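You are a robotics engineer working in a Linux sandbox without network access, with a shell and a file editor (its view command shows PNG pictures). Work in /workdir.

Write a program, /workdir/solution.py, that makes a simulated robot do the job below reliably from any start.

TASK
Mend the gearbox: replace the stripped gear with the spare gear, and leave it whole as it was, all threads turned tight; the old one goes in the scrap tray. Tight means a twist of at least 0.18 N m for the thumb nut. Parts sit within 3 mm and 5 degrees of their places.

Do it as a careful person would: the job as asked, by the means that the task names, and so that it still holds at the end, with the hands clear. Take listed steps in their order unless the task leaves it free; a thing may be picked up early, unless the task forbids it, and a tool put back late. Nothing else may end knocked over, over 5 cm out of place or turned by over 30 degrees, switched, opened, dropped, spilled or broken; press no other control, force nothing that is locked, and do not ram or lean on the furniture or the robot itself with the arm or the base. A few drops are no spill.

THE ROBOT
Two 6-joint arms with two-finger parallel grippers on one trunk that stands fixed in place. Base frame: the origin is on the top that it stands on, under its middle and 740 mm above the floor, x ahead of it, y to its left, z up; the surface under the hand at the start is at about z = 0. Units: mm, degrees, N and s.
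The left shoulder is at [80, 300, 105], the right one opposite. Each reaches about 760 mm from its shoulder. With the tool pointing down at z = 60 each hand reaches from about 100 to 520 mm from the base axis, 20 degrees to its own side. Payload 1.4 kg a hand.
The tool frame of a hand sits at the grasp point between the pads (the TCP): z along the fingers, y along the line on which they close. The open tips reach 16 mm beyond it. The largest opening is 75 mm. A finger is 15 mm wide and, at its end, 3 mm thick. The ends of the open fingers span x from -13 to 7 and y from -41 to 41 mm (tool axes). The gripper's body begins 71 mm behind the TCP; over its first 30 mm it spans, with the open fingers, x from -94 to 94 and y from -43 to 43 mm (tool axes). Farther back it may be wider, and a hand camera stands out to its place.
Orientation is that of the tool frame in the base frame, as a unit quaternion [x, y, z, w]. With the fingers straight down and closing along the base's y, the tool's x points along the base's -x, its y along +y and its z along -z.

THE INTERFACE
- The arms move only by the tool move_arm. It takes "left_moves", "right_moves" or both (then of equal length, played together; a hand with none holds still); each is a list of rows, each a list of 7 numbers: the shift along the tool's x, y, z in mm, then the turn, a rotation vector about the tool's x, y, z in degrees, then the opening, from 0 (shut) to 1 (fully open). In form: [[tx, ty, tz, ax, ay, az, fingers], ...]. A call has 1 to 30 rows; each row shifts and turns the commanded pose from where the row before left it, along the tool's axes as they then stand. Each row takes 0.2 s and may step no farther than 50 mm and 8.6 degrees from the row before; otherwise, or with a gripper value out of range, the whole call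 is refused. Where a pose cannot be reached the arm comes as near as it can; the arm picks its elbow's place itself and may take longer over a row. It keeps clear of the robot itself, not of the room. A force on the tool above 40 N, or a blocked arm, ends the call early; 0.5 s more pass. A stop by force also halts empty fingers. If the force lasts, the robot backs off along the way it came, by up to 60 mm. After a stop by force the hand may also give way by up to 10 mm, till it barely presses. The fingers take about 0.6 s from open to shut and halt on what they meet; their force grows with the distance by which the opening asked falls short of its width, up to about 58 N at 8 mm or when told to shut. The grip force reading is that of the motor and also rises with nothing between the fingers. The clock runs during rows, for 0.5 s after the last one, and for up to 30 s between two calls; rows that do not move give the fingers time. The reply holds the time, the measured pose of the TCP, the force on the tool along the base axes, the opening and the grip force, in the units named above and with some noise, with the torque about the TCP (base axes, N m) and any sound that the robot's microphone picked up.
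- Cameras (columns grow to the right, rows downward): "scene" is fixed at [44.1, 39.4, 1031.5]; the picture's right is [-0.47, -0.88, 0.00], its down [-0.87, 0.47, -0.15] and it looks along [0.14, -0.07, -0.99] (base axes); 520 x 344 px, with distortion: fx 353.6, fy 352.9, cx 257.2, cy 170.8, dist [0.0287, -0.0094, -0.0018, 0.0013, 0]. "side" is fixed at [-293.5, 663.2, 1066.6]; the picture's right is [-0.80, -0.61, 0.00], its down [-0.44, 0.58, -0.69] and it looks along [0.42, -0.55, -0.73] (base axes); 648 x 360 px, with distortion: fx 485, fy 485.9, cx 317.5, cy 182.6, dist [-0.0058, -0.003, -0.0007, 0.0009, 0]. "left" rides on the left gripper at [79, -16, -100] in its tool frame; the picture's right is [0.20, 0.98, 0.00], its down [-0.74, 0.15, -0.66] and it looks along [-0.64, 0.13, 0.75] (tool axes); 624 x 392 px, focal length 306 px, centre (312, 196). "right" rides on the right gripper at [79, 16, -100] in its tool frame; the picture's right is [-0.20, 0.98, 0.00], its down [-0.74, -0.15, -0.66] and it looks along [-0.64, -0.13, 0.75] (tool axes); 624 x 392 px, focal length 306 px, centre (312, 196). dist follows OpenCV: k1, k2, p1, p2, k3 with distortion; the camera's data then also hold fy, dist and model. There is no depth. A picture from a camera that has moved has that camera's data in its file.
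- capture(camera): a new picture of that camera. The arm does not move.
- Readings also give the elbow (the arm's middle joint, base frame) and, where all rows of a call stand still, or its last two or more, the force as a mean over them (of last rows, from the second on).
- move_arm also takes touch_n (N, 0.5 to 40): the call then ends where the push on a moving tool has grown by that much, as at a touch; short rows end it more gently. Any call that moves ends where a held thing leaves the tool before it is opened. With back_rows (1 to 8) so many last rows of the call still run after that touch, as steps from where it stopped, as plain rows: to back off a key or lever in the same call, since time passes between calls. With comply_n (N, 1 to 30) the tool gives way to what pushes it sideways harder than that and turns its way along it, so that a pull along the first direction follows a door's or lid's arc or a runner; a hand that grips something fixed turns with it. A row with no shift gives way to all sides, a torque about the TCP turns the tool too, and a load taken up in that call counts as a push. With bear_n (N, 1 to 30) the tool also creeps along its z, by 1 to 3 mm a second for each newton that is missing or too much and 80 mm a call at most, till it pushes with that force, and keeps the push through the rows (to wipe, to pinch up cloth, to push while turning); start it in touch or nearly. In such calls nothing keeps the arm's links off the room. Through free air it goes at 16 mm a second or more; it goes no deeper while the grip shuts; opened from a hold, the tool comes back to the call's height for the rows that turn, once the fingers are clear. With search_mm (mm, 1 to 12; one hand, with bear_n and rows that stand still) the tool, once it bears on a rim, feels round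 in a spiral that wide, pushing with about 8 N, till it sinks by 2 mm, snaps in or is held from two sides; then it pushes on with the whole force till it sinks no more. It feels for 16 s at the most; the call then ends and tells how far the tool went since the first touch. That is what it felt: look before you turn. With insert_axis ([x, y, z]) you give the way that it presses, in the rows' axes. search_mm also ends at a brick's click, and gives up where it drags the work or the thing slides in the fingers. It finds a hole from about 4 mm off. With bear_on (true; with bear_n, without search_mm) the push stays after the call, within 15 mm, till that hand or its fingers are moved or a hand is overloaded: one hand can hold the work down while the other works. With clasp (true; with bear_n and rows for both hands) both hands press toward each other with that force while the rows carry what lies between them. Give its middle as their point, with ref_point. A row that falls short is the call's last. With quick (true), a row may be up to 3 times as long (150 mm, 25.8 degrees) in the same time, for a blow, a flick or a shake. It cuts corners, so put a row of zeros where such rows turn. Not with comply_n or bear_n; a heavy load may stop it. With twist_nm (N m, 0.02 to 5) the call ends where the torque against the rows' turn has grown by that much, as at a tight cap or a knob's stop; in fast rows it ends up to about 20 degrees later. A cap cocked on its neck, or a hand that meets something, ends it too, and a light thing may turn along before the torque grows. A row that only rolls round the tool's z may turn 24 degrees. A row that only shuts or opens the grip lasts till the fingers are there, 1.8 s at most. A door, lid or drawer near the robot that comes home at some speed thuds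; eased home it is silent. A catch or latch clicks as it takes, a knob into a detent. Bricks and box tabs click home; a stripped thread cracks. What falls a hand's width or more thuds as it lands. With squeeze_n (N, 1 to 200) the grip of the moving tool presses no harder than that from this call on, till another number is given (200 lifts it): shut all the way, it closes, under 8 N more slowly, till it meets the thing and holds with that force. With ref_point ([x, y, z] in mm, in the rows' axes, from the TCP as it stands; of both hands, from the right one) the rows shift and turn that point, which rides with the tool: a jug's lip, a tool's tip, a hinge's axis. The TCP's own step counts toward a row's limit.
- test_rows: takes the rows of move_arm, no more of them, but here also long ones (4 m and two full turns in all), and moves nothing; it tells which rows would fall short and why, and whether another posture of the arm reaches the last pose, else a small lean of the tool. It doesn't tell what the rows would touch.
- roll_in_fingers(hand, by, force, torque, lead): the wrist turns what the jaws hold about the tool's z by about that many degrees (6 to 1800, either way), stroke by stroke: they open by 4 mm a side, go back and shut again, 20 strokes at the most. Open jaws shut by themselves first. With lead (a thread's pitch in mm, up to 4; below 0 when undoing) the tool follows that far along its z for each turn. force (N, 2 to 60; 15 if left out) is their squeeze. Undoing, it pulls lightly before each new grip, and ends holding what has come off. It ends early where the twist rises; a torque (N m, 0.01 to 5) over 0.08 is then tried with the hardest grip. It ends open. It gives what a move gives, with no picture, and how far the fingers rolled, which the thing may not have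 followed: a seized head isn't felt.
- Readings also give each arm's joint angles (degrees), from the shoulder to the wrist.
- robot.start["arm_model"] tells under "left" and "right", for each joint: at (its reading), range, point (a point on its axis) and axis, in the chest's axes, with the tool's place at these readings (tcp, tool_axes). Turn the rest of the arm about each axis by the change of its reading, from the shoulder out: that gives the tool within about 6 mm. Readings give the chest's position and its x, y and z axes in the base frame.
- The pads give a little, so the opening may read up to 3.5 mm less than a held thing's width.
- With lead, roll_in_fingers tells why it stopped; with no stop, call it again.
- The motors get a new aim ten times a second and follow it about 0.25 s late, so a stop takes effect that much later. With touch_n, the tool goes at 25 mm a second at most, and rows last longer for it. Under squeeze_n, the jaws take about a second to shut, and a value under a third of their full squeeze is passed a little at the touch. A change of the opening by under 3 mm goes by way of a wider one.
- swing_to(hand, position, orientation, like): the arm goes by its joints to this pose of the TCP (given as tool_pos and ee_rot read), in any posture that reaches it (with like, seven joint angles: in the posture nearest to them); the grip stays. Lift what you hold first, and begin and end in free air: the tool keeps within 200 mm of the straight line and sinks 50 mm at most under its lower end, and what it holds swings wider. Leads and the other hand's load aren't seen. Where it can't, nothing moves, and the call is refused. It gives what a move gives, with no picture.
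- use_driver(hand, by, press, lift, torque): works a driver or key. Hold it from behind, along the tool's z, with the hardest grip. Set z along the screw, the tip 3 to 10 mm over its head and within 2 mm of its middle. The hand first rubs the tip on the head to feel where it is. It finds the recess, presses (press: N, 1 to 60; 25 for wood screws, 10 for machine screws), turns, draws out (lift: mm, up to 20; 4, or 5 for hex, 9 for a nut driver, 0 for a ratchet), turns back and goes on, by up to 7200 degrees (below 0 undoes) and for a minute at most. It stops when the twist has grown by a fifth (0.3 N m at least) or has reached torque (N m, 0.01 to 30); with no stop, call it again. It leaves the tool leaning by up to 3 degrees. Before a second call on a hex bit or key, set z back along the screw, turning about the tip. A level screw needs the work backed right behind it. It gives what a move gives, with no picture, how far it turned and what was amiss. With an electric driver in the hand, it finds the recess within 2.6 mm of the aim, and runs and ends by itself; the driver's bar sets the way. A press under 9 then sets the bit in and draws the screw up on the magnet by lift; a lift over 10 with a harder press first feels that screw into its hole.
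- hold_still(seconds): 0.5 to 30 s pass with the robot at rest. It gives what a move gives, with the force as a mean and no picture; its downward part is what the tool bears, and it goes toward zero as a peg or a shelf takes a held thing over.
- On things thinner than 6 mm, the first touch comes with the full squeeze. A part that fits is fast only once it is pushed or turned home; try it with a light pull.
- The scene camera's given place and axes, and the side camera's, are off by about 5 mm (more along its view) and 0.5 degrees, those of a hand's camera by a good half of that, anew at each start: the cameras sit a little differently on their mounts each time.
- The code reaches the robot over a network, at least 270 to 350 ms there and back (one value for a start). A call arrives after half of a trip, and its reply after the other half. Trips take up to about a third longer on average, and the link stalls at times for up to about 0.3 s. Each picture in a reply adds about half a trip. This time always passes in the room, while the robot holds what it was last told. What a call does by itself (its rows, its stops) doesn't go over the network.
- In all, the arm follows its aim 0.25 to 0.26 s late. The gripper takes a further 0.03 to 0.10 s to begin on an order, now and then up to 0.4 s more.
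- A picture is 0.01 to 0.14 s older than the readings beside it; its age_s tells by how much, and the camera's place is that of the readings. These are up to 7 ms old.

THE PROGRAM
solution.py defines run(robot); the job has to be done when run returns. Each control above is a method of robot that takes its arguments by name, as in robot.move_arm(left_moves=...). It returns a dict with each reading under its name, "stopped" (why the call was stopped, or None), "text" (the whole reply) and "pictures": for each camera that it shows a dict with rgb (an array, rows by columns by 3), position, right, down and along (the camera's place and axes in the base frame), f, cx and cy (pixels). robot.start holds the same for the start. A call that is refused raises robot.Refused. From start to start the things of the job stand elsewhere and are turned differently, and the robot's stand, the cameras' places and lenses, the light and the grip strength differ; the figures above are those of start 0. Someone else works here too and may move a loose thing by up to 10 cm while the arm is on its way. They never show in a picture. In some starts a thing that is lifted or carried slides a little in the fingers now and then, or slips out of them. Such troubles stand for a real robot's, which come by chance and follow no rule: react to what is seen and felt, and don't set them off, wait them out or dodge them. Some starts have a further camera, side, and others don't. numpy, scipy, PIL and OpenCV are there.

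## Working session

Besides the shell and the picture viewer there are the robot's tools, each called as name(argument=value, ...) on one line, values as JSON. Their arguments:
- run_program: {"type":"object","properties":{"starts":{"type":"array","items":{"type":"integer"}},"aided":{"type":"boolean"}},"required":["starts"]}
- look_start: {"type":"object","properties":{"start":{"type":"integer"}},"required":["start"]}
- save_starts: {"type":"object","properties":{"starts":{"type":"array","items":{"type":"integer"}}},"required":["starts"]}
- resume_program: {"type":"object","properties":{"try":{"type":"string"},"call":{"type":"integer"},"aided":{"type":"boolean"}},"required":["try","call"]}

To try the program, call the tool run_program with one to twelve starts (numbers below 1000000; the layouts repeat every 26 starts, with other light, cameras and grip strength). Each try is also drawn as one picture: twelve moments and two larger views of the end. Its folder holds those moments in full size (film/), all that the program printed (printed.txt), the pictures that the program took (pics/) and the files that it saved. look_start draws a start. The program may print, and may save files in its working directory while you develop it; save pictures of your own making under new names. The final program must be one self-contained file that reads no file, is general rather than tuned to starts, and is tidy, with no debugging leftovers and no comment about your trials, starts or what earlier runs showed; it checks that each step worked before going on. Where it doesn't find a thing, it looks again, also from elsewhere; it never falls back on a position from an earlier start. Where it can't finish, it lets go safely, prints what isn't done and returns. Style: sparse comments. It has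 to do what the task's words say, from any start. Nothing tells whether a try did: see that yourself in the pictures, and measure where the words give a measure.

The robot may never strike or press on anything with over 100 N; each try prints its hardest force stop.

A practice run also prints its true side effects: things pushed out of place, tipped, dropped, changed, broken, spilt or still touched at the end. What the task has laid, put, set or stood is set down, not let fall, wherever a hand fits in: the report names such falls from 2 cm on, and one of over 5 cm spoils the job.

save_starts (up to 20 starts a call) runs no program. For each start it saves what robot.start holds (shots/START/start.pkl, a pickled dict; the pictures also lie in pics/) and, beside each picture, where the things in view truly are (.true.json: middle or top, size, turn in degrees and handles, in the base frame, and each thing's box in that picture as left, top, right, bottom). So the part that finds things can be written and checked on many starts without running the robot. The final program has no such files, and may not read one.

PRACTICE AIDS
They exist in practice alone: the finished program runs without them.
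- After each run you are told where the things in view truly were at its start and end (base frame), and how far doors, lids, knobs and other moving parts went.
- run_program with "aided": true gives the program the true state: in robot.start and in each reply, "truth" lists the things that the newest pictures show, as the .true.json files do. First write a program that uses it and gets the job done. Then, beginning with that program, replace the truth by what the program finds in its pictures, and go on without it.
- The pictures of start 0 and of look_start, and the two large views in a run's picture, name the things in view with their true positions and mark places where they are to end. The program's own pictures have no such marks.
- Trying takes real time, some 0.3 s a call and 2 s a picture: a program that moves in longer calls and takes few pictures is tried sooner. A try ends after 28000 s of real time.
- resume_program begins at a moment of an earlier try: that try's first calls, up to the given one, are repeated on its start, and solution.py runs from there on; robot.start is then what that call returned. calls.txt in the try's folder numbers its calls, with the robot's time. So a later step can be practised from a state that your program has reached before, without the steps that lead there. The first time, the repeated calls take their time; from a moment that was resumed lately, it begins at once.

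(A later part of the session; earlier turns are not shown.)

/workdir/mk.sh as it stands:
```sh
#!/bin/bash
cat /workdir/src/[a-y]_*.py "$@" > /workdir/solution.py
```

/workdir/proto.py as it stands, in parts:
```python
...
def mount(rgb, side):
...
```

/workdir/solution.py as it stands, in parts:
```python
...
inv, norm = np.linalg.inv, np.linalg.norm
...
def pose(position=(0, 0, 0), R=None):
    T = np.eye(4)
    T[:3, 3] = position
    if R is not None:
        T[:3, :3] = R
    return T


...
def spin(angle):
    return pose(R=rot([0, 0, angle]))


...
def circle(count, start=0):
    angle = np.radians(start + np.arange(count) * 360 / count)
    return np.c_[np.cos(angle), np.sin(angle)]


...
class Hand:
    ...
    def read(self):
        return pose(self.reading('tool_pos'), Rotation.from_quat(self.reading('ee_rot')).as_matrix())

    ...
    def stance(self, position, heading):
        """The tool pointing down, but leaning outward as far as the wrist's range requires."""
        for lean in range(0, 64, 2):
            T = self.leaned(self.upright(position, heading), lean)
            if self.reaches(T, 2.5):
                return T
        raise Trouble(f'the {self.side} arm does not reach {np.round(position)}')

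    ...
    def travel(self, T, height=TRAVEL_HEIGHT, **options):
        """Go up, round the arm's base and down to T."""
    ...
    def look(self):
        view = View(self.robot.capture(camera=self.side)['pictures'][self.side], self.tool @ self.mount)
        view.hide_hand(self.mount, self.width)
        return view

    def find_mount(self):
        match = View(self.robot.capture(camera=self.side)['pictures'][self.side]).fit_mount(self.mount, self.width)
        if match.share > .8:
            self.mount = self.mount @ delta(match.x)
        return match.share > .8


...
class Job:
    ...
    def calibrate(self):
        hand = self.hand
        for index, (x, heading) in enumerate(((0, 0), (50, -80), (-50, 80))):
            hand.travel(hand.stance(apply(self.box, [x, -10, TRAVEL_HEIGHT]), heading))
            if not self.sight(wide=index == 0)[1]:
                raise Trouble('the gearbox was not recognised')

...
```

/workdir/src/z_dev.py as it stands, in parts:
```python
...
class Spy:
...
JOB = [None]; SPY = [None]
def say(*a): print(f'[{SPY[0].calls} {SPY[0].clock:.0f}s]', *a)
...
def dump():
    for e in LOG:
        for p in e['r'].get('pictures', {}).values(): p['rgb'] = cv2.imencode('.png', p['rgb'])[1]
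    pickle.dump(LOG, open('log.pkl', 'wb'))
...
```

```bash
cd /workdir && cat src/d_job.py && cat src/z_dev.py && cat e1.py e2.py lg.py lay.py
```

```text
# ---------------------------------------------------------------- the job

SQUEEZE = 45


class Part:
    def __init__(self, name, model, x, z, width, grip, radius):
        self.name, self.model, self.x, self.z = name, model, x, z
        self.width, self.grip, self.radius = width, grip, radius
        self.solids, self.pose, self.fitted = model(), None, True


class Job:
    def __init__(self, robot):
        self.robot = robot
        self.hands = [Hand(robot, side) for side in ('left', 'right')]
        self.nuts = [Part('thumb nut', nut_model, x, NUT_SEAT, 25, 17.5, 13) for x in STUDS]
        self.plate = Part('bearing plate', plate_model, GEAR_SHAFT, PLATE_SEAT, 17.5, 20.5, 95)
        self.old = Part('stripped gear', gear_model, GEAR_SHAFT, DECK, 17, 33.5, 24)
        self.spare = Part('spare gear', gear_model, GEAR_SHAFT, DECK, 17, 33.5, 24)
        self.spare.fitted = False
        self.parts = [*self.nuts, self.plate, self.old, self.spare]
        self.hand = self.box = self.tray = self.held = self.hold = None

    def home(self, part):
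        return self.box @ pose([part.x, 0, part.z])

    def gearbox(self):
        return frame_model() + [s for part in self.parts if part.fitted for s in part.model(part.x, part.z)]

    def scene(self, view, but=None):
        if self.held:
            self.held.pose = self.hand.tool @ self.hold
        loose = [p for p in self.parts if not p.fitted and p.pose is not None and p is not but]
        things = [(p.solids, p.pose) for p in loose] + ([(self.gearbox(), self.box)] if but else [])
        return [(solids, inv(view.place) @ T) for solids, T in things]

    def sight(self, wide=False):
        """Take a picture and learn from the gearbox in it where the hand truly is."""
        hand = self.hand
        view, T = hand.look(), hand.tool

        def place(x):
            return inv(T @ delta(x) @ hand.mount) @ self.box
        if wide:
            tries = [np.array([0., 0, z, 0, 0, turn]) for z in (0, -8, 8) for turn in (0, -4, 4)]
            match = view.fit(self.gearbox(), place, [10, 10, 10, 4, 4, 4], 44, self.scene(view), tries)
        else:
            match = view.fit(self.gearbox(), place, [3, 3, 3, .6, .6, .6], 10, self.scene(view))
        if match:
            hand.learn(T @ delta(match.x), match.information)
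            view.place = hand.tool @ hand.mount
        return view, match

    def measure(self, part, view, sigma, reach):
        T = part.pose
        fit = view.fit_gear if part.model is gear_model else lambda *given: view.fit(part.solids, *given)
        match = fit(lambda x: inv(view.place) @ T @ delta(x), sigma, reach, self.scene(view, part))
        if match:
            part.pose = T @ delta(match.x)
        return match

    def check_hold(self, view):
        part = self.held
        if self.hand.width < part.width - 5:
            raise Dropped(f'the {part.name} slipped out')
        part.pose = self.hand.tool @ self.hold
        if self.measure(part, view, [2, 2, 2, 1.5, 1.5, 3 if part is self.plate else .01], 10):
            self.hold = inv(self.hand.tool) @ part.pose

    def grasp_pose(self, part, T, heading):
        if part is self.held:
            yaw = bearing((self.hand.upright(T[:3, 3], heading) @ self.hold)[:2, 0])
            return pose(T[:3, 3]) @ spin(yaw) @ inv(self.hold)
        return self.hand.upright(T[:3, 3] + [0, 0, part.grip], heading) @ pose([-1.5, 0, 0])

    def crosswise(self, T):
        return wrap(bearing(T[:2, 0]) + 90 - self.hand.azimuth(T[:3, 3]), 180)

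    def calibrate(self):
        hand = self.hand
        for index, (x, heading) in enumerate(((0, 0), (50, -80), (-50, 80))):
            hand.travel(hand.stance(apply(self.box, [x, -10, TRAVEL_HEIGHT]), heading))
            if not self.sight(wide=index == 0)[1]:
                raise Trouble('the gearbox was not recognised')

    def close_on(self, part):
        hand = self.hand
        hand.grip(0, squeeze_n=SQUEEZE)
        if abs(hand.width - part.width + 1) > 3.5:
            raise Trouble(f'no grip on the {part.name}')
        self.held, self.hold, part.fitted = part, inv(hand.tool) @ part.pose, False

    def let_go(self):
        part, self.held = self.held, None
        part.pose = self.hand.tool @ self.hold
        self.hand.grip(part.width + 15)

    def stroke(self, nut, first, last, rise=0., pull=0., **options):
        """Swing the hand round the nut from one heading to another."""
        way = [self.grasp_pose(nut, raised(nut.pose, rise * share), first + (last - first) * share)
               for share in np.linspace(0, 1, int(abs(last - first) / 17) + 2)[1:]]
        return self.hand.move(*way, *[raised(way[-1], pull)] * (2 if pull else 0), turn=20, quick=True, **options)

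    def unscrew(self, nut):
        hand = self.hand
        nut.pose = self.home(nut)
        start = self.grasp_pose(nut, nut.pose, -STROKE)
        hand.travel(raised(start, 20), opening=.55)
        self.sight()
        for count in range(16):
            hand.settle(self.grasp_pose(nut, nut.pose, -STROKE), 1.2)
            self.close_on(nut)
            self.stroke(nut, -STROKE, STROKE, 2 * STROKE / 360, 9)
            if (hand.tool @ self.hold)[2, 3] > nut.pose[2, 3] + 4.2:
                hand.move(raised(self.grasp_pose(nut, nut.pose, STROKE), 22))
                return
            self.held, nut.pose = None, raised(nut.pose, 2 * STROKE / 360)
            hand.move(self.grasp_pose(nut, nut.pose, STROKE))
            hand.grip(41)
            self.stroke(nut, STROKE, -STROKE)
        raise Trouble('a thumb nut does not come off')

    def take_out(self, part, heading, lift):
        hand = self.hand
        part.pose = self.home(part)
        T = self.grasp_pose(part, part.pose, heading)
        hand.travel(raised(T, 22), opening=(part.width + 13) / 75)
        self.sight()
        hand.settle(raised(T, 12), 1)
        hand.settle(T, .6)
        self.sight()
        hand.settle(T, .6)
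        self.close_on(part)
        self.sight()
        hand.move(*[raised(T, h) for h in np.arange(4, lift + 1, 4)], step=3)
        self.check_hold(self.sight()[0])

    def put_down(self, position, heading):
        hand, part = self.hand, self.held
        T = self.grasp_pose(part, pose(position), heading)
        hand.travel(raised(T, 25))
        self.check_hold(hand.look())
        hand.move(raised(T, -5), step=4)
        self.let_go()
        hand.look()
        hand.move(raised(T, 30))
        hand.look()

    def fetch(self, part, heading):
        hand = self.hand
        hand.travel(raised(self.grasp_pose(part, part.pose, heading), 50), opening=(part.width + 15) / 75)
        for height, tolerance in ((20, 1), (0, .6), (0, .6)):
            view = hand.look()
            self.measure(part, view, [5, 5, 3, .01, .01, 3 if part is self.plate else .01], 20)
            hand.settle(raised(self.grasp_pose(part, part.pose, heading), height), tolerance)
        self.close_on(part)
        hand.look()
        hand.move(raised(hand.tool, 25), step=8)
        self.check_hold(hand.look())

    def height(self):
        return (self.hand.tool @ self.hold)[2, 3]

    def over_place(self, height, heading, offset=(0, 0)):
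        part = self.held
        goal = self.box @ pose([part.x + offset[0], offset[1], height])
        return goal @ inv(self.hold) if part is self.plate else self.grasp_pose(part, goal, heading)

    def thread_on(self, top, depth, heading):
        """Bring the held part down till its pins, whose tops are at this height, are that deep in its holes."""
        hand, part = self.hand, self.held
        holes = [[x - part.x, 0, 0] for x in STUDS] if part is self.plate else [[0, 0, 0]]
        for offset in [(0, 0), (0, 0), *(1.3 * circle(5))]:
            for clear in (12, 8):
                self.check_hold(self.sight()[0])
                hand.settle(self.over_place(top + clear, heading, offset), .8, 4, points=apply(self.hold, holes))
            self.check_hold(self.sight()[0])
            for _ in range(14):
                height = self.height()
                if height < top - depth:
                    return
                off = hand.miss(self.over_place(height, heading, offset), apply(self.hold, holes))
                step = .6 if height > top and height - top < 3 * off else 2.2
                say('down', round(height, 1), round(off, 2), hand.reading('wrist_force'), round(hand.strain(), 1))
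                hand.correct(self.over_place(height - min(step, 7 - hand.strain()), heading, offset), step=2)
            hand.move(self.over_place(top + 12, heading), step=4)
        raise Trouble(f'the {part.name} does not go onto its pins')

    def push(self, height, heading, beyond=5):
        """Lower the held part toward this height till it gets there or meets something."""
        while True:
            before = self.height()
            self.hand.move(self.over_place(max(before - 8, height - beyond), heading), step=2.5)
            say('push', round(self.height(), 1), self.hand.reading('wrist_force'), round(self.hand.strain(), 1))
            if self.height() < height + 1 or self.height() > before - 1.5:
                return self.height() < height + 1.5

    def mesh(self, heading):
        """Twist the gear to and fro under a light push till it has sunk into the teeth on both sides."""
        for turn in (5, 10, 15, 8, 0, -5, -10, -15, -22, -12, 0, 12, 22, 10, 0):
            if self.push(DECK, heading + self.turn):
                break
            self.turn = turn
            self.hand.move(self.over_place(self.height() - 6, heading + turn), turn=1.5)
            say('mesh', turn, round(self.height(), 1), self.hand.reading('wrist_torque')[2])
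        self.hand.move(self.over_place(DECK - 3, heading), turn=2)
        return self.height() < DECK + 1.5

    def tighten(self, nut, heading):
        hand, firm = self.hand, 0
        hand.grip(0, squeeze_n=200)
        while heading > -STROKE - 3:
            heading -= 4
            hand.move(self.grasp_pose(nut, nut.pose, heading), turn=2)
            twist = hand.reading('wrist_torque')[2]
            say('twist', round(heading), twist)
            firm += twist > .27
            if twist > .38 or firm > 5:
                return True
        return False

    def screw(self, nut):
        hand = self.hand
        nut.pose = raised(self.home(nut), self.height() - NUT_SEAT)
        for count in range(16):
            press = 3 if count < 2 else 0
            stopped = self.stroke(nut, STROKE, -STROKE, -2 * STROKE / 360 - press, twist_nm=.3)
            heading = hand.heading(hand.tool)
            nut.pose = raised(nut.pose, (heading - STROKE) / 360)
            if stopped and self.tighten(nut, heading):
                hand.move(self.grasp_pose(nut, nut.pose, hand.heading(hand.tool)))
                self.let_go()
                nut.fitted = True
                hand.move(raised(hand.tool, 20))
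                return
            self.held = None
            hand.move(self.grasp_pose(nut, nut.pose, -STROKE))
            hand.grip(41)
            self.stroke(nut, -STROKE, STROKE)
            hand.settle(self.grasp_pose(nut, nut.pose, STROKE), 1.2)
            self.close_on(nut)
        raise Trouble('a thumb nut does not get tight')


import pickle, os, sys, time, traceback
np.set_printoptions(precision=2, suppress=True, linewidth=200)
LOG = []
class Spy:
    def __init__(s, robot):
        s.r = robot; s.start = robot.start; s.Refused = robot.Refused; s.calls = 0; s.truth = robot.start.get('truth'); s.clock = robot.start['clock']
    def __getattr__(s, name):
        def call(**kw):
            r = getattr(s.r, name)(**kw); s.calls += 1; s.clock = r.get('clock', s.clock)
            if r.get('truth'): s.truth = r['truth']
            e = dict(call=s.calls, name=name, kw=kw, r={k: v for k, v in r.items() if k != 'text'}, where=[f.name for f in traceback.extract_stack()[-8:-1]])
            j = JOB[0]
            if name == 'capture' and j and j.hand:
                h = next((h for h in j.hands if h.side == kw['camera']), j.hand)
                e.update(tool=h.tool, mount=h.mount, width=h.width, box=j.box, hold=j.hold, held=j.held and j.parts.index(j.held), parts=[(p.pose, p.fitted) for p in j.parts])
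            LOG.append(e)
            extra = [l for l in r['text'].split('\n') if l and not l.startswith(('left_', 'right_', 'chest', 'clock', 'stops so', 'right joints', 'left joints'))]
            if extra and name != 'capture': say('  !!', extra)
            return r
        return call
JOB = [None]; SPY = [None]
def say(*a): print(f'[{SPY[0].calls} {SPY[0].clock:.0f}s]', *a)
def true(name, near=None):
    ts = [t for t in SPY[0].truth or [] if t['name'] == name]
    if near is not None: ts.sort(key=lambda t: norm(np.array(t['centre'][:2]) - near[:2]))
    return ts and (ts[0]['centre'], ts[0]['yaw'], ts[0]['tilt'])
def trace(cls, name, show):
    f = getattr(cls, name)
    def g(self, *a, **k):
        r = f(self, *a, **k); s = show(self, r, *a, **k)
        if s: say(name, *s)
        return r
    setattr(cls, name, g)
def save(job, tag):
    hs = [(h, h.robot, h.reply) for h in job.hands]; robot = job.robot
    for h, _, r in hs: h.robot = None; h.reply = {k: v for k, v in r.items() if k not in ('pictures',)}
    job.robot = None
    d = dict(job.__dict__); ix = lambda o, L: next((i for i, p in enumerate(L) if p is o), None)
    st = dict(hands=[{k: v for k, v in h.__dict__.items() if k not in ('kin', 'robot')} | dict(kin=h.kin.__dict__) for h in job.hands], hand=ix(job.hand, job.hands), held=ix(job.held, job.parts),
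              parts=[{k: v for k, v in p.__dict__.items() if k in ('pose', 'fitted')} for p in job.parts], rest={k: v for k, v in d.items() if isinstance(v, (np.ndarray, int, float, str, tuple))})
    pickle.dump(st, open(f'state_{tag}.pkl', 'wb'))
    job.robot = robot
    for h, r, rep in hs: h.robot = r; h.reply = rep
    say('== saved', tag)
def load(robot, path):
    st = pickle.load(open(path, 'rb')); shot = pickle.load(open('/workdir/shots/0/start.pkl', 'rb'))
    class R: start = shot
    job = Job(R); job.robot = robot
    for h, d in zip(job.hands, st['hands']):
        h.kin.__dict__.update(d.pop('kin')); h.__dict__.update(d); h.robot = robot
    job.hand = None if st['hand'] is None else job.hands[st['hand']]; job.held = None if st['held'] is None else job.parts[st['held']]
    for p, d in zip(job.parts, st['parts']): p.__dict__.update(d)
    job.__dict__.update(st['rest'])
    return job
def dump():
    for e in LOG:
        for p in e['r'].get('pictures', {}).values(): p['rgb'] = cv2.imencode('.png', p['rgb'])[1]
    pickle.dump(LOG, open('log.pkl', 'wb'))
trace(Job, 'sight', lambda s, r, *a, **k: (f'{r[1].share:.2f} {r[1].count}', r[1].x))
trace(Job, 'measure', lambda s, r, p, *a, **k: (p.name, f'{r.share:.2f} {r.count}', r.x, p.pose[:3, 3], f'tilt {slant(p.pose):.1f}', true(p.name, p.pose[:3, 3])))
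trace(Hand, 'settle', lambda s, r, *a, **k: (f'{r:.2f}', s.lag))
trace(Job, 'close_on', lambda s, r, p: (p.name, s.hand.width, s.hand.reading('grasp_force'), s.hold[:3, 3]))
trace(Job, 'stroke', lambda s, r, n, *a, **k: s.held and ((s.hand.tool @ s.hold)[:3, 3] - n.pose[:3, 3], s.hand.reading('wrist_force'), s.hand.reading('wrist_torque')[2]))

def run(robot):
    robot = SPY[0] = Spy(robot); job = JOB[0] = Job(robot)
    try:
        c, yaw, _ = true('bearing plate'); job.box = pose([*c[:2], 0]) @ spin(yaw)
        sp = true('spare gear')[0]; tray = true('scrap tray')[0]
        hand = job.hand = job.hands[int(c[1] < 0)]
        for h in job.hands:
            h.travel(h.stance(np.r_[h.base + 230 * circle(1, 45 * np.sign(h.base[1]))[0], 150], 0))
        say('mount', hand.find_mount(), hand.mount[:3, 3]); robot.capture(camera='scene'); robot.capture(camera='side')
        job.calibrate()
        spot = lambda r, a: np.r_[hand.base + r * circle(1, a * np.sign(hand.base[1]))[0], 0]
        for nut, s in zip(job.nuts, (spot(330, 18), spot(300, 30))):
            job.unscrew(nut); job.check_hold(job.sight()[0]); job.put_down(s, 0)
        save(job, 'nuts')
        job.take_out(job.plate, job.crosswise(job.box), 24); job.put_down(spot(220, 50), 0)
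        save(job, 'plate')
        for x, hd in ((-30, 0), (0, 70), (20, -70)):
            hand.travel(hand.stance(apply(job.box, [x, 0, 125]), hd), 130, opening=1); job.sight()
        job.take_out(job.old, 0, 48)
        T = hand.stance(np.r_[tray[:2], 90], 0); hand.travel(T); hand.look()
        hand.move(hand.stance(np.r_[tray[:2], 32], 0), step=6); job.let_go(); hand.move(T); hand.look()
        job.old.pose = None
        save(job, 'old')
        for x, hd in ((-30, 0), (0, 70), (20, -70)):
            hand.travel(hand.stance(apply(job.box, [x, 0, 125]), hd), opening=1); job.sight()
        job.spare.pose = pose([*sp[:2], 0]); job.fetch(job.spare, 0)
        hand.travel(job.grasp_pose(job.spare, raised(job.home(job.spare), 48), 0)); job.sight()
        save(job, 'spare')
    finally:
        dump()

def run(robot):
    robot = SPY[0] = Spy(robot); job = JOB[0] = load(robot, '/workdir/runs/010_start0/state_spare.pkl'); hand = job.hand
    def state(): job.check_hold(job.sight()[0]); say(true('spare gear'), true('output gear'), true('motor pinion'))
    try:
        for heading in (0, 4, 8, 17):
            job.thread_on(SHAFT_TOP, 4, heading); job.turn = 0
            say('meshed', job.mesh(heading)); state()
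            if heading == 17: break
            hand.move(*[job.over_place(h, heading) for h in np.arange(56, 102, 4)], step=4)
        job.let_go(); job.spare.fitted = True; hand.move(raised(hand.tool, 35)); job.sight()
        say(true('spare gear'), true('output gear'), true('motor pinion'))
        save(job, 'gear')
        job.fetch(job.plate, job.crosswise(job.plate.pose))
        hand.travel(job.over_place(STUD_TOP + 15, 0))
        for k in range(3):
            job.thread_on(STUD_TOP, 3, 0)
            ok = job.push(PLATE_SEAT, 0); job.check_hold(job.sight()[0]); say(ok, true('bearing plate'))
            if k < 2: hand.move(*[job.over_place(h, 0) for h in np.arange(86, 108, 4)], step=4)
        job.let_go(); job.plate.fitted = True; hand.move(raised(hand.tool, 25)); job.sight()
        save(job, 'plate')
    finally:
        dump()
import pickle, cv2, numpy as np
def log(run):
    L = pickle.load(open(f'/workdir/runs/{run}/log.pkl','rb'))
    for e in L:
        for p in e['r'].get('pictures', {}).values(): p['rgb'] = cv2.imdecode(p['rgb'], 1)
    return L
def pics(L): return {e['call']: e for e in L if e['name']=='capture'}
def pic(e): return e['r']['pictures'][e['kw']['camera']]
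def sheet(ims, cols, name='v/a.png', labels=None):
    h=max(i.shape[0] for i in ims); w=max(i.shape[1] for i in ims); rows=-(-len(ims)//cols)
    out=np.zeros((rows*h, cols*w,3),np.uint8)
    for k,i in enumerate(ims):
        out[k//cols*h:k//cols*h+i.shape[0], k%cols*w:k%cols*w+i.shape[1]]=i[:,:,::-1]
        if labels: cv2.putText(out,str(labels[k]),(k%cols*w+4,k//cols*h+16),0,.55,(0,0,255),2)
    cv2.imwrite('/workdir/'+name,out)
if __name__=='__main__':
    import sys
    P=pics(log(sys.argv[1]))
    if len(sys.argv)==2: print([(k,e['where'][-3:]) for k,e in P.items()])
    else: 
        ks=[int(k) for k in sys.argv[2:]]; sheet([pic(P[k])['rgb'] for k in ks], 3 if len(ks)>4 else 2, labels=ks)
import json, glob, numpy as np, cv2
def things(s):
    T={}
    for f in sorted(glob.glob(f'shots/{s}/pics/*.true.json')):
        for t in json.load(open(f))['things']:
            T.setdefault(t['name'], t)
    return T
if __name__=='__main__':
    ims=[]
    for s in range(26):
        T=things(s)
        if s+26<40:
            for k,v in things(s+26).items(): T.setdefault(k,v)
        im=np.full((300,420,3),255,np.uint8)
        P=lambda x,y:(int(210-y*.3),int(240-x*.3))
        def box(c,sz,yaw,col):
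            a=np.radians(yaw);R=np.array([[np.cos(a),-np.sin(a)],[np.sin(a),np.cos(a)]])
            pts=[P(*(np.array(c[:2])+R@[i*sz[0]/2,j*sz[1]/2])) for i,j in((1,1),(1,-1),(-1,-1),(-1,1))]
            cv2.polylines(im,[np.array(pts)],True,col,1)
        for n,t in T.items():
            if 'centre' not in t: continue
            if n=='bearing plate': box(t['centre'],(192,80),t['yaw'],(255,0,0))
            elif n=='spare gear': cv2.circle(im,P(*t['centre'][:2]),7,(0,160,0),-1)
            elif n=='scrap tray': box(t['centre'],t['size'],t['yaw'],(0,0,255))
            elif n in('thumb nut','output gear','stripped gear','motor pinion'): pass
            else: box(t['centre'],t['size'],t['yaw'],(0,0,0))
        for y in(300,-300): box((45,y),(72,200),0,(128,128,128)); 
        cv2.circle(im,P(0,0),12,(128,128,128),-1)
        sd=300 if T['bearing plate']['centre'][1]>0 else -300
        cv2.circle(im,P(60,sd),int(.3*400),(200,200,200),1); cv2.circle(im,P(60,sd),int(.3*140),(200,200,200),1)
        cv2.putText(im,str(s),(5,20),0,.6,(0,0,0),1); cv2.rectangle(im,(0,0),(419,299),(0,0,0),1)
        ims.append(im[20:280,40:380].copy()); cv2.putText(ims[-1],str(s),(5,20),0,.6,(0,0,0),1)
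        tr=T.get('scrap tray'); 
        print(s, T['bearing plate']['centre'][:2], T['bearing plate']['yaw'], 'spare', T['spare gear']['centre'][:2], 'tray', tr and tr['centre'][:2], tr and round(np.hypot(tr['centre'][0]-60, tr['centre'][1]-sd)), 'leaf', T['gearbox leaflet']['centre'][:2], T['gearbox leaflet']['yaw'])
    ims+= [ims[0]*0+255]*4
    cv2.imwrite('v/a.png', np.vstack([np.hstack(ims[i*5:i*5+5]) for i in range(6)]))
```

View /workdir/start0/pics/000_scene.png

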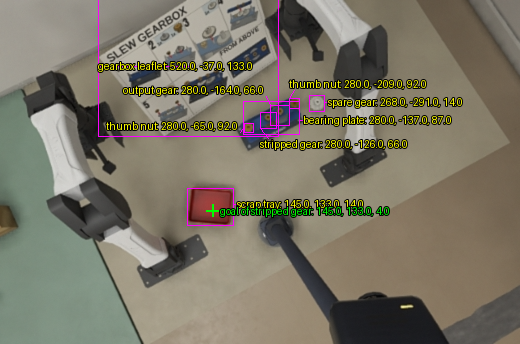

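```bash
cd /workdir && python3 lay.py && cat shots/0/pics/*scene*.true.json | head -c 3000; ls shots/0/pics shots/1/pics; ls runs runs/010_start0
```

```text
0 [280.0, -137.0] -90.0 spare [268.0, -291.0] tray [145.0, 133.0] 441 leaf [520.0, -37.0] -83.0
1 [330.0, -146.0] -45.0 spare [352.0, -379.0] tray [161.0, -19.0] 299 leaf [485.0, 14.0] -48.0
2 [349.0, 165.0] -135.0 spare [163.0, 73.0] tray [540.0, 256.0] 482 leaf [552.0, -19.0] -128.0
3 [349.0, 165.0] -135.0 spare [257.0, 362.0] tray [487.0, 332.0] 428 leaf [621.0, 69.0] -121.0
4 [230.0, -137.0] -90.0 spare [311.0, -361.0] tray [103.0, 126.0] 428 leaf [537.0, -24.0] -86.0
5 [278.0, 94.0] -135.0 spare [148.0, -54.0] tray [386.0, 307.0] 326 leaf [576.0, -18.0] -147.0
6 [349.0, 165.0] -135.0 spare [140.0, 87.0] tray [420.0, 448.0] 389 leaf [599.0, 41.0] -148.0
7 [280.0, -87.0] -90.0 spare [174.0, -381.0] tray [197.0, 184.0] 503 leaf [585.0, -80.0] -84.0
8 [330.0, -87.0] -90.0 spare [277.0, -395.0] tray [276.0, 221.0] 564 leaf [550.0, 42.0] -92.0
9 [278.0, 94.0] -135.0 spare [400.0, 180.0] tray [469.0, 311.0] 409 leaf [516.0, -29.0] -154.0
10 [278.0, 94.0] -135.0 spare [259.0, -58.0] tray [428.0, 224.0] 376 leaf [554.0, -50.0] -126.0
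11 [330.0, -237.0] -90.0 spare [272.0, -370.0] tray [179.0, -71.0] 258 leaf [546.0, -207.0] -95.0
12 [330.0, -87.0] -90.0 spare [218.0, -222.0] tray [361.0, 195.0] 579 leaf [533.0, -133.0] -82.0
13 [330.0, -146.0] -45.0 spare [159.0, -163.0] tray [170.0, -1.0] 319 leaf [482.0, 96.0] -40.0
14 [349.0, 165.0] -135.0 spare [184.0, -40.0] tray [549.0, 260.0] 491 leaf [567.0, -43.0] -134.0
15 [349.0, 165.0] -135.0 spare [133.0, 124.0] tray [495.0, 341.0] 437 leaf [540.0, -10.0] -131.0
16 [278.0, 94.0] -135.0 spare [199.0, 149.0] tray [332.0, 321.0] 273 leaf [519.0, 13.0] -125.0
17 [330.0, -217.0] -45.0 spare [252.0, -463.0] tray [165.0, -100.0] 226 leaf [437.0, 28.0] -54.0
18 [349.0, 165.0] -135.0 spare [245.0, 4.0] tray [449.0, 378.0] 397 leaf [513.0, -3.0] -137.0
19 [330.0, -237.0] -90.0 spare [414.0, -256.0] tray [177.0, -84.0] 246 leaf [562.0, -233.0] -90.0
20 [330.0, -87.0] -90.0 spare [291.0, -277.0] tray [333.0, 186.0] 557 leaf [568.0, 38.0] -95.0
21 [349.0, 165.0] -135.0 spare [311.0, -20.0] tray [477.0, 365.0] 422 leaf [600.0, 17.0] -144.0
22 [349.0, 165.0] -135.0 spare [40.0, 118.0] tray [484.0, 282.0] 424 leaf [596.0, 31.0] -138.0
23 [280.0, -87.0] -90.0 spare [229.0, -389.0] tray [293.0, 200.0] 552 leaf [559.0, 13.0] -102.0
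24 [280.0, -87.0] -90.0 spare [273.0, -277.0] tray [375.0, 194.0] 586 leaf [618.0, -113.0] -90.0
25 [330.0, -146.0] -45.0 spare [195.0, -342.0] tray [169.0, -10.0] 310 leaf [441.0, 31.0] -55.0
{"time_s": 0.0, "things": [{"name": "output gear", "centre": [280.0, -164.0, 66.0], "size": [57.0, 57.0, 28.0], "yaw": -90.0, "tilt": 0, "foot_top_z": [52.0, 80.0], "box": [270, 105, 289, 125]}, {"name": "spare gear", "centre": [268.0, -291.0, 14.0], "size": [48.0, 48.0, 28.0], "yaw": 103.0, "tilt": 0, "foot_top_z": [0.0, 28.0], "box": [309, 95, 324, 111]}, {"name": "bearing plate", "centre": [280.0, -137.0, 87.0], "size": [168.0, 28.0, 13.0], "yaw": -90.0, "tilt": 0, "foot_top_z": [81.0, 94.0], "box": [243, 101, 299, 134]}, {"name": "thumb nut", "centre": [280.0, -65.0, 92.0], "size": [25.0, 25.0, 14.0], "yaw": -90.0, "tilt": 0, "foot_top_z": [85.0, 99.0], "box": [244, 123, 253, 132]}, {"name": "thumb nut", "centre": [280.0, -209.0, 92.0], "size": [25.0, 25.0, 14.0], "yaw": -90.0, "tilt": 0, "foot_top_z": [85.0, 99.0], "box": [289, 98, 299, 108]}, {"name": "stripped gear", "centre": [280.0, -126.0, 66.0], "size": [48.0, 48.0, 28.0], "yaw": -90.0, "tilt": 0, "foot_top_z": [52.0, 80.0], "box": [260, 112, 276, 128]}, {"name": "scrap", "top": [145.0, 133.0, 4.0], "size": [114.0, 94.0], "yaw": -123.0}, {"name": "gearbox leaflet", "centre": [520.0, -37.0, 133.0], "size": [420.0, 193.0, 265.0], "yaw": -83.0, "tilt": 0, "foot_top_z": [0.0, 265.0], "box": [98, -5, 278, 136]}, {"name": "scrap tray", "centre": [145.0, 133.0, 14.0], "size": [120.0, 100.0, 28.0], "yaw": -123.0, "tilt": 0, "foot_top_z": [0.0, 28.0], "box": [187, 188, 233, 225]}, {"name": "box of circlips", "centre": [650.0, -488.0, 37.0], "size": [100.0, 70.0, 74.0], "yaw": -92.0, "tilt": 0, "foot_top_z": [0.0, 74.0]}, {"name":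 "cross screwdriver", "centre": [390.0, 699.0, 101.0], "size": [32.0, 28.0, 190.0], "yaw": -90.0, "tilt": 1, "foot_top_z": [6.0, 196.0]}, {"name": "box of motor brushes", "centre": [658.0, -623.0, 37.0], "size": [104.0, 70.0, 74.0], "yaw": -87.0, "tilt": 0, "foot_top_z": [0.0, 74.0]}]}shots/0/pics:
000_left.json
000_left.png
000_left.true.json
000_right.json
000_right.png
000_right.true.json
000_scene.json
000_scene.png
000_scene.true.json
000_side.json
000_side.png
000_side.true.json

shots/1/pics:
000_left.json
000_left.png
000_left.true.json
000_right.json
000_right.png
000_right.true.json
000_scene.json
000_scene.png
000_scene.true.json
000_side.json
000_side.png
000_side.true.json
runs:
003_start0
004_start0
005_start0
005_start1
005_start9
006_start0
007_start0
008_start0
009_start0
010_start0
011_start0
012_start0

runs/010_start0:
calls.txt
film
film.png
log.pkl
pics
printed.txt
solution.py
state_nuts.pkl
state_old.pkl
state_plate.pkl
state_spare.pkl
```

View /workdir/v/a.png

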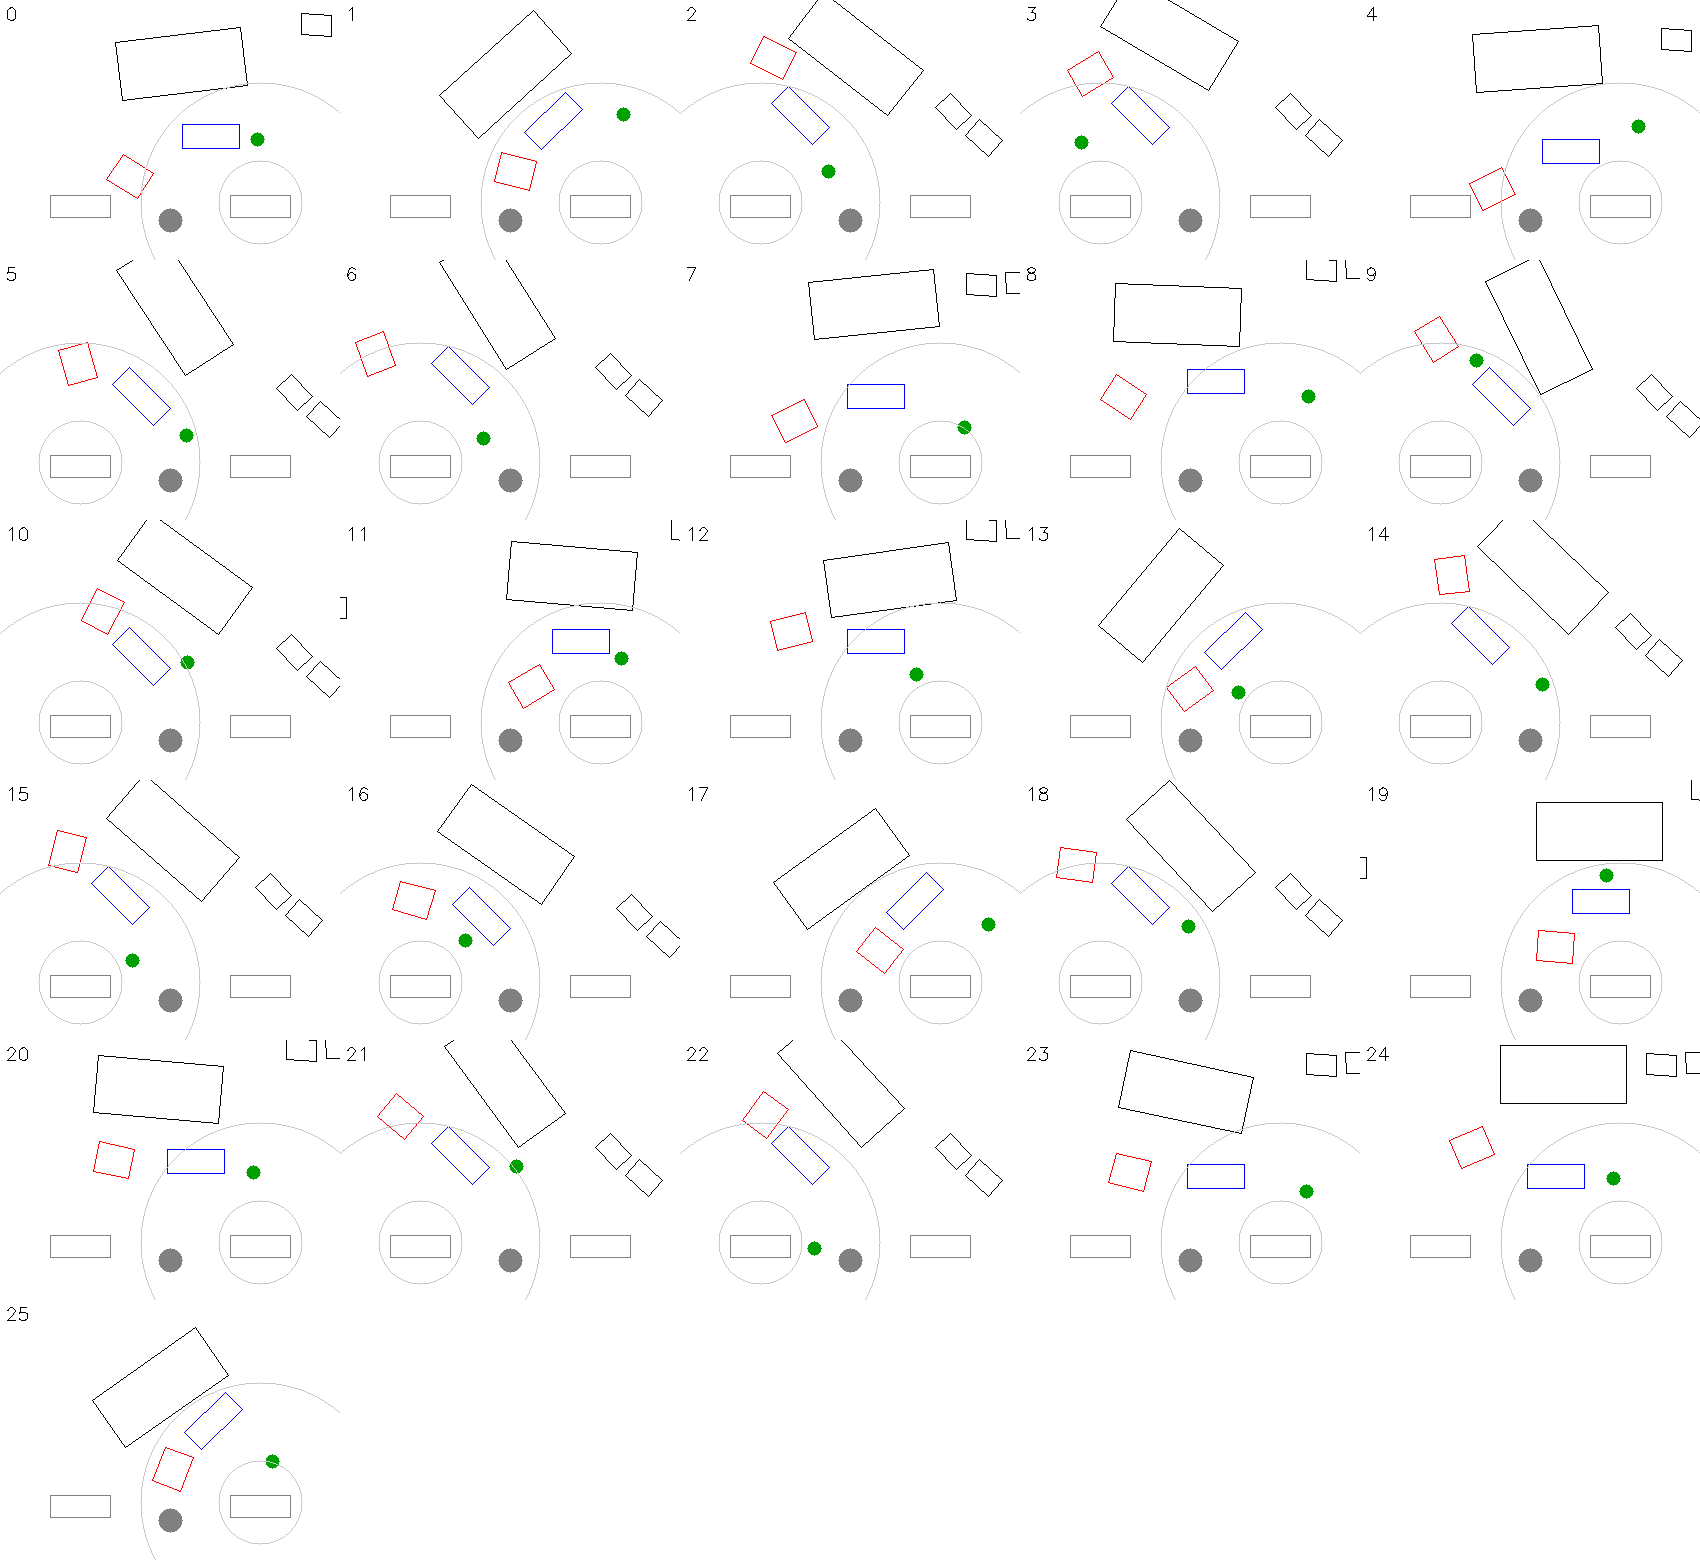

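```bash
cd /workdir && cat > e3.py <<'EOF'

def run(robot):
    robot = SPY[0] = Spy(robot); job = JOB[0] = Job(robot)
    try:
        known = {}
        def note():
            for t in robot.truth or []: known[t['name']] = t
        note()
        for h in job.hands:
            h.travel(h.stance(np.r_[h.base + 230 * circle(1, 50 * np.sign(h.base[1]))[0], 150], 0))
        robot.capture(camera='scene'); note()
        if 'side' in robot.start['pictures']: robot.capture(camera='side'); note()
        c, yaw = known['bearing plate']['centre'], known['bearing plate']['yaw']; job.box = pose([*c[:2], 0]) @ spin(yaw)
        hand = job.hand = job.hands[int(c[1] < 0)]
        say('mount', hand.find_mount(), hand.mount[:3, 3])
        hand.look()
        job.calibrate(); note()
        for name in ('spare gear', 'scrap tray'):
            p = np.array(known[name]['centre'], float)
            r = norm(p[:2] - hand.base); out = (p[:2] - hand.base) / r
            for rr, z in ((max(170, min(r - 70, 400)), 150), (max(150, min(r - 20, 330)), 145)):
                try:
                    hand.travel(hand.stance(np.r_[hand.base + out * rr, z], 0)); hand.look(); note()
                except Trouble as e: say(e)
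        robot.capture(camera='scene')
    except Trouble as e: say('TROUBLE', e)
    finally:
        dump()
EOF
./mk.sh src/z_dev.py e3.py && python3 -c "import ast;ast.parse(open('solution.py').read())"
```

```text
(no output)
```

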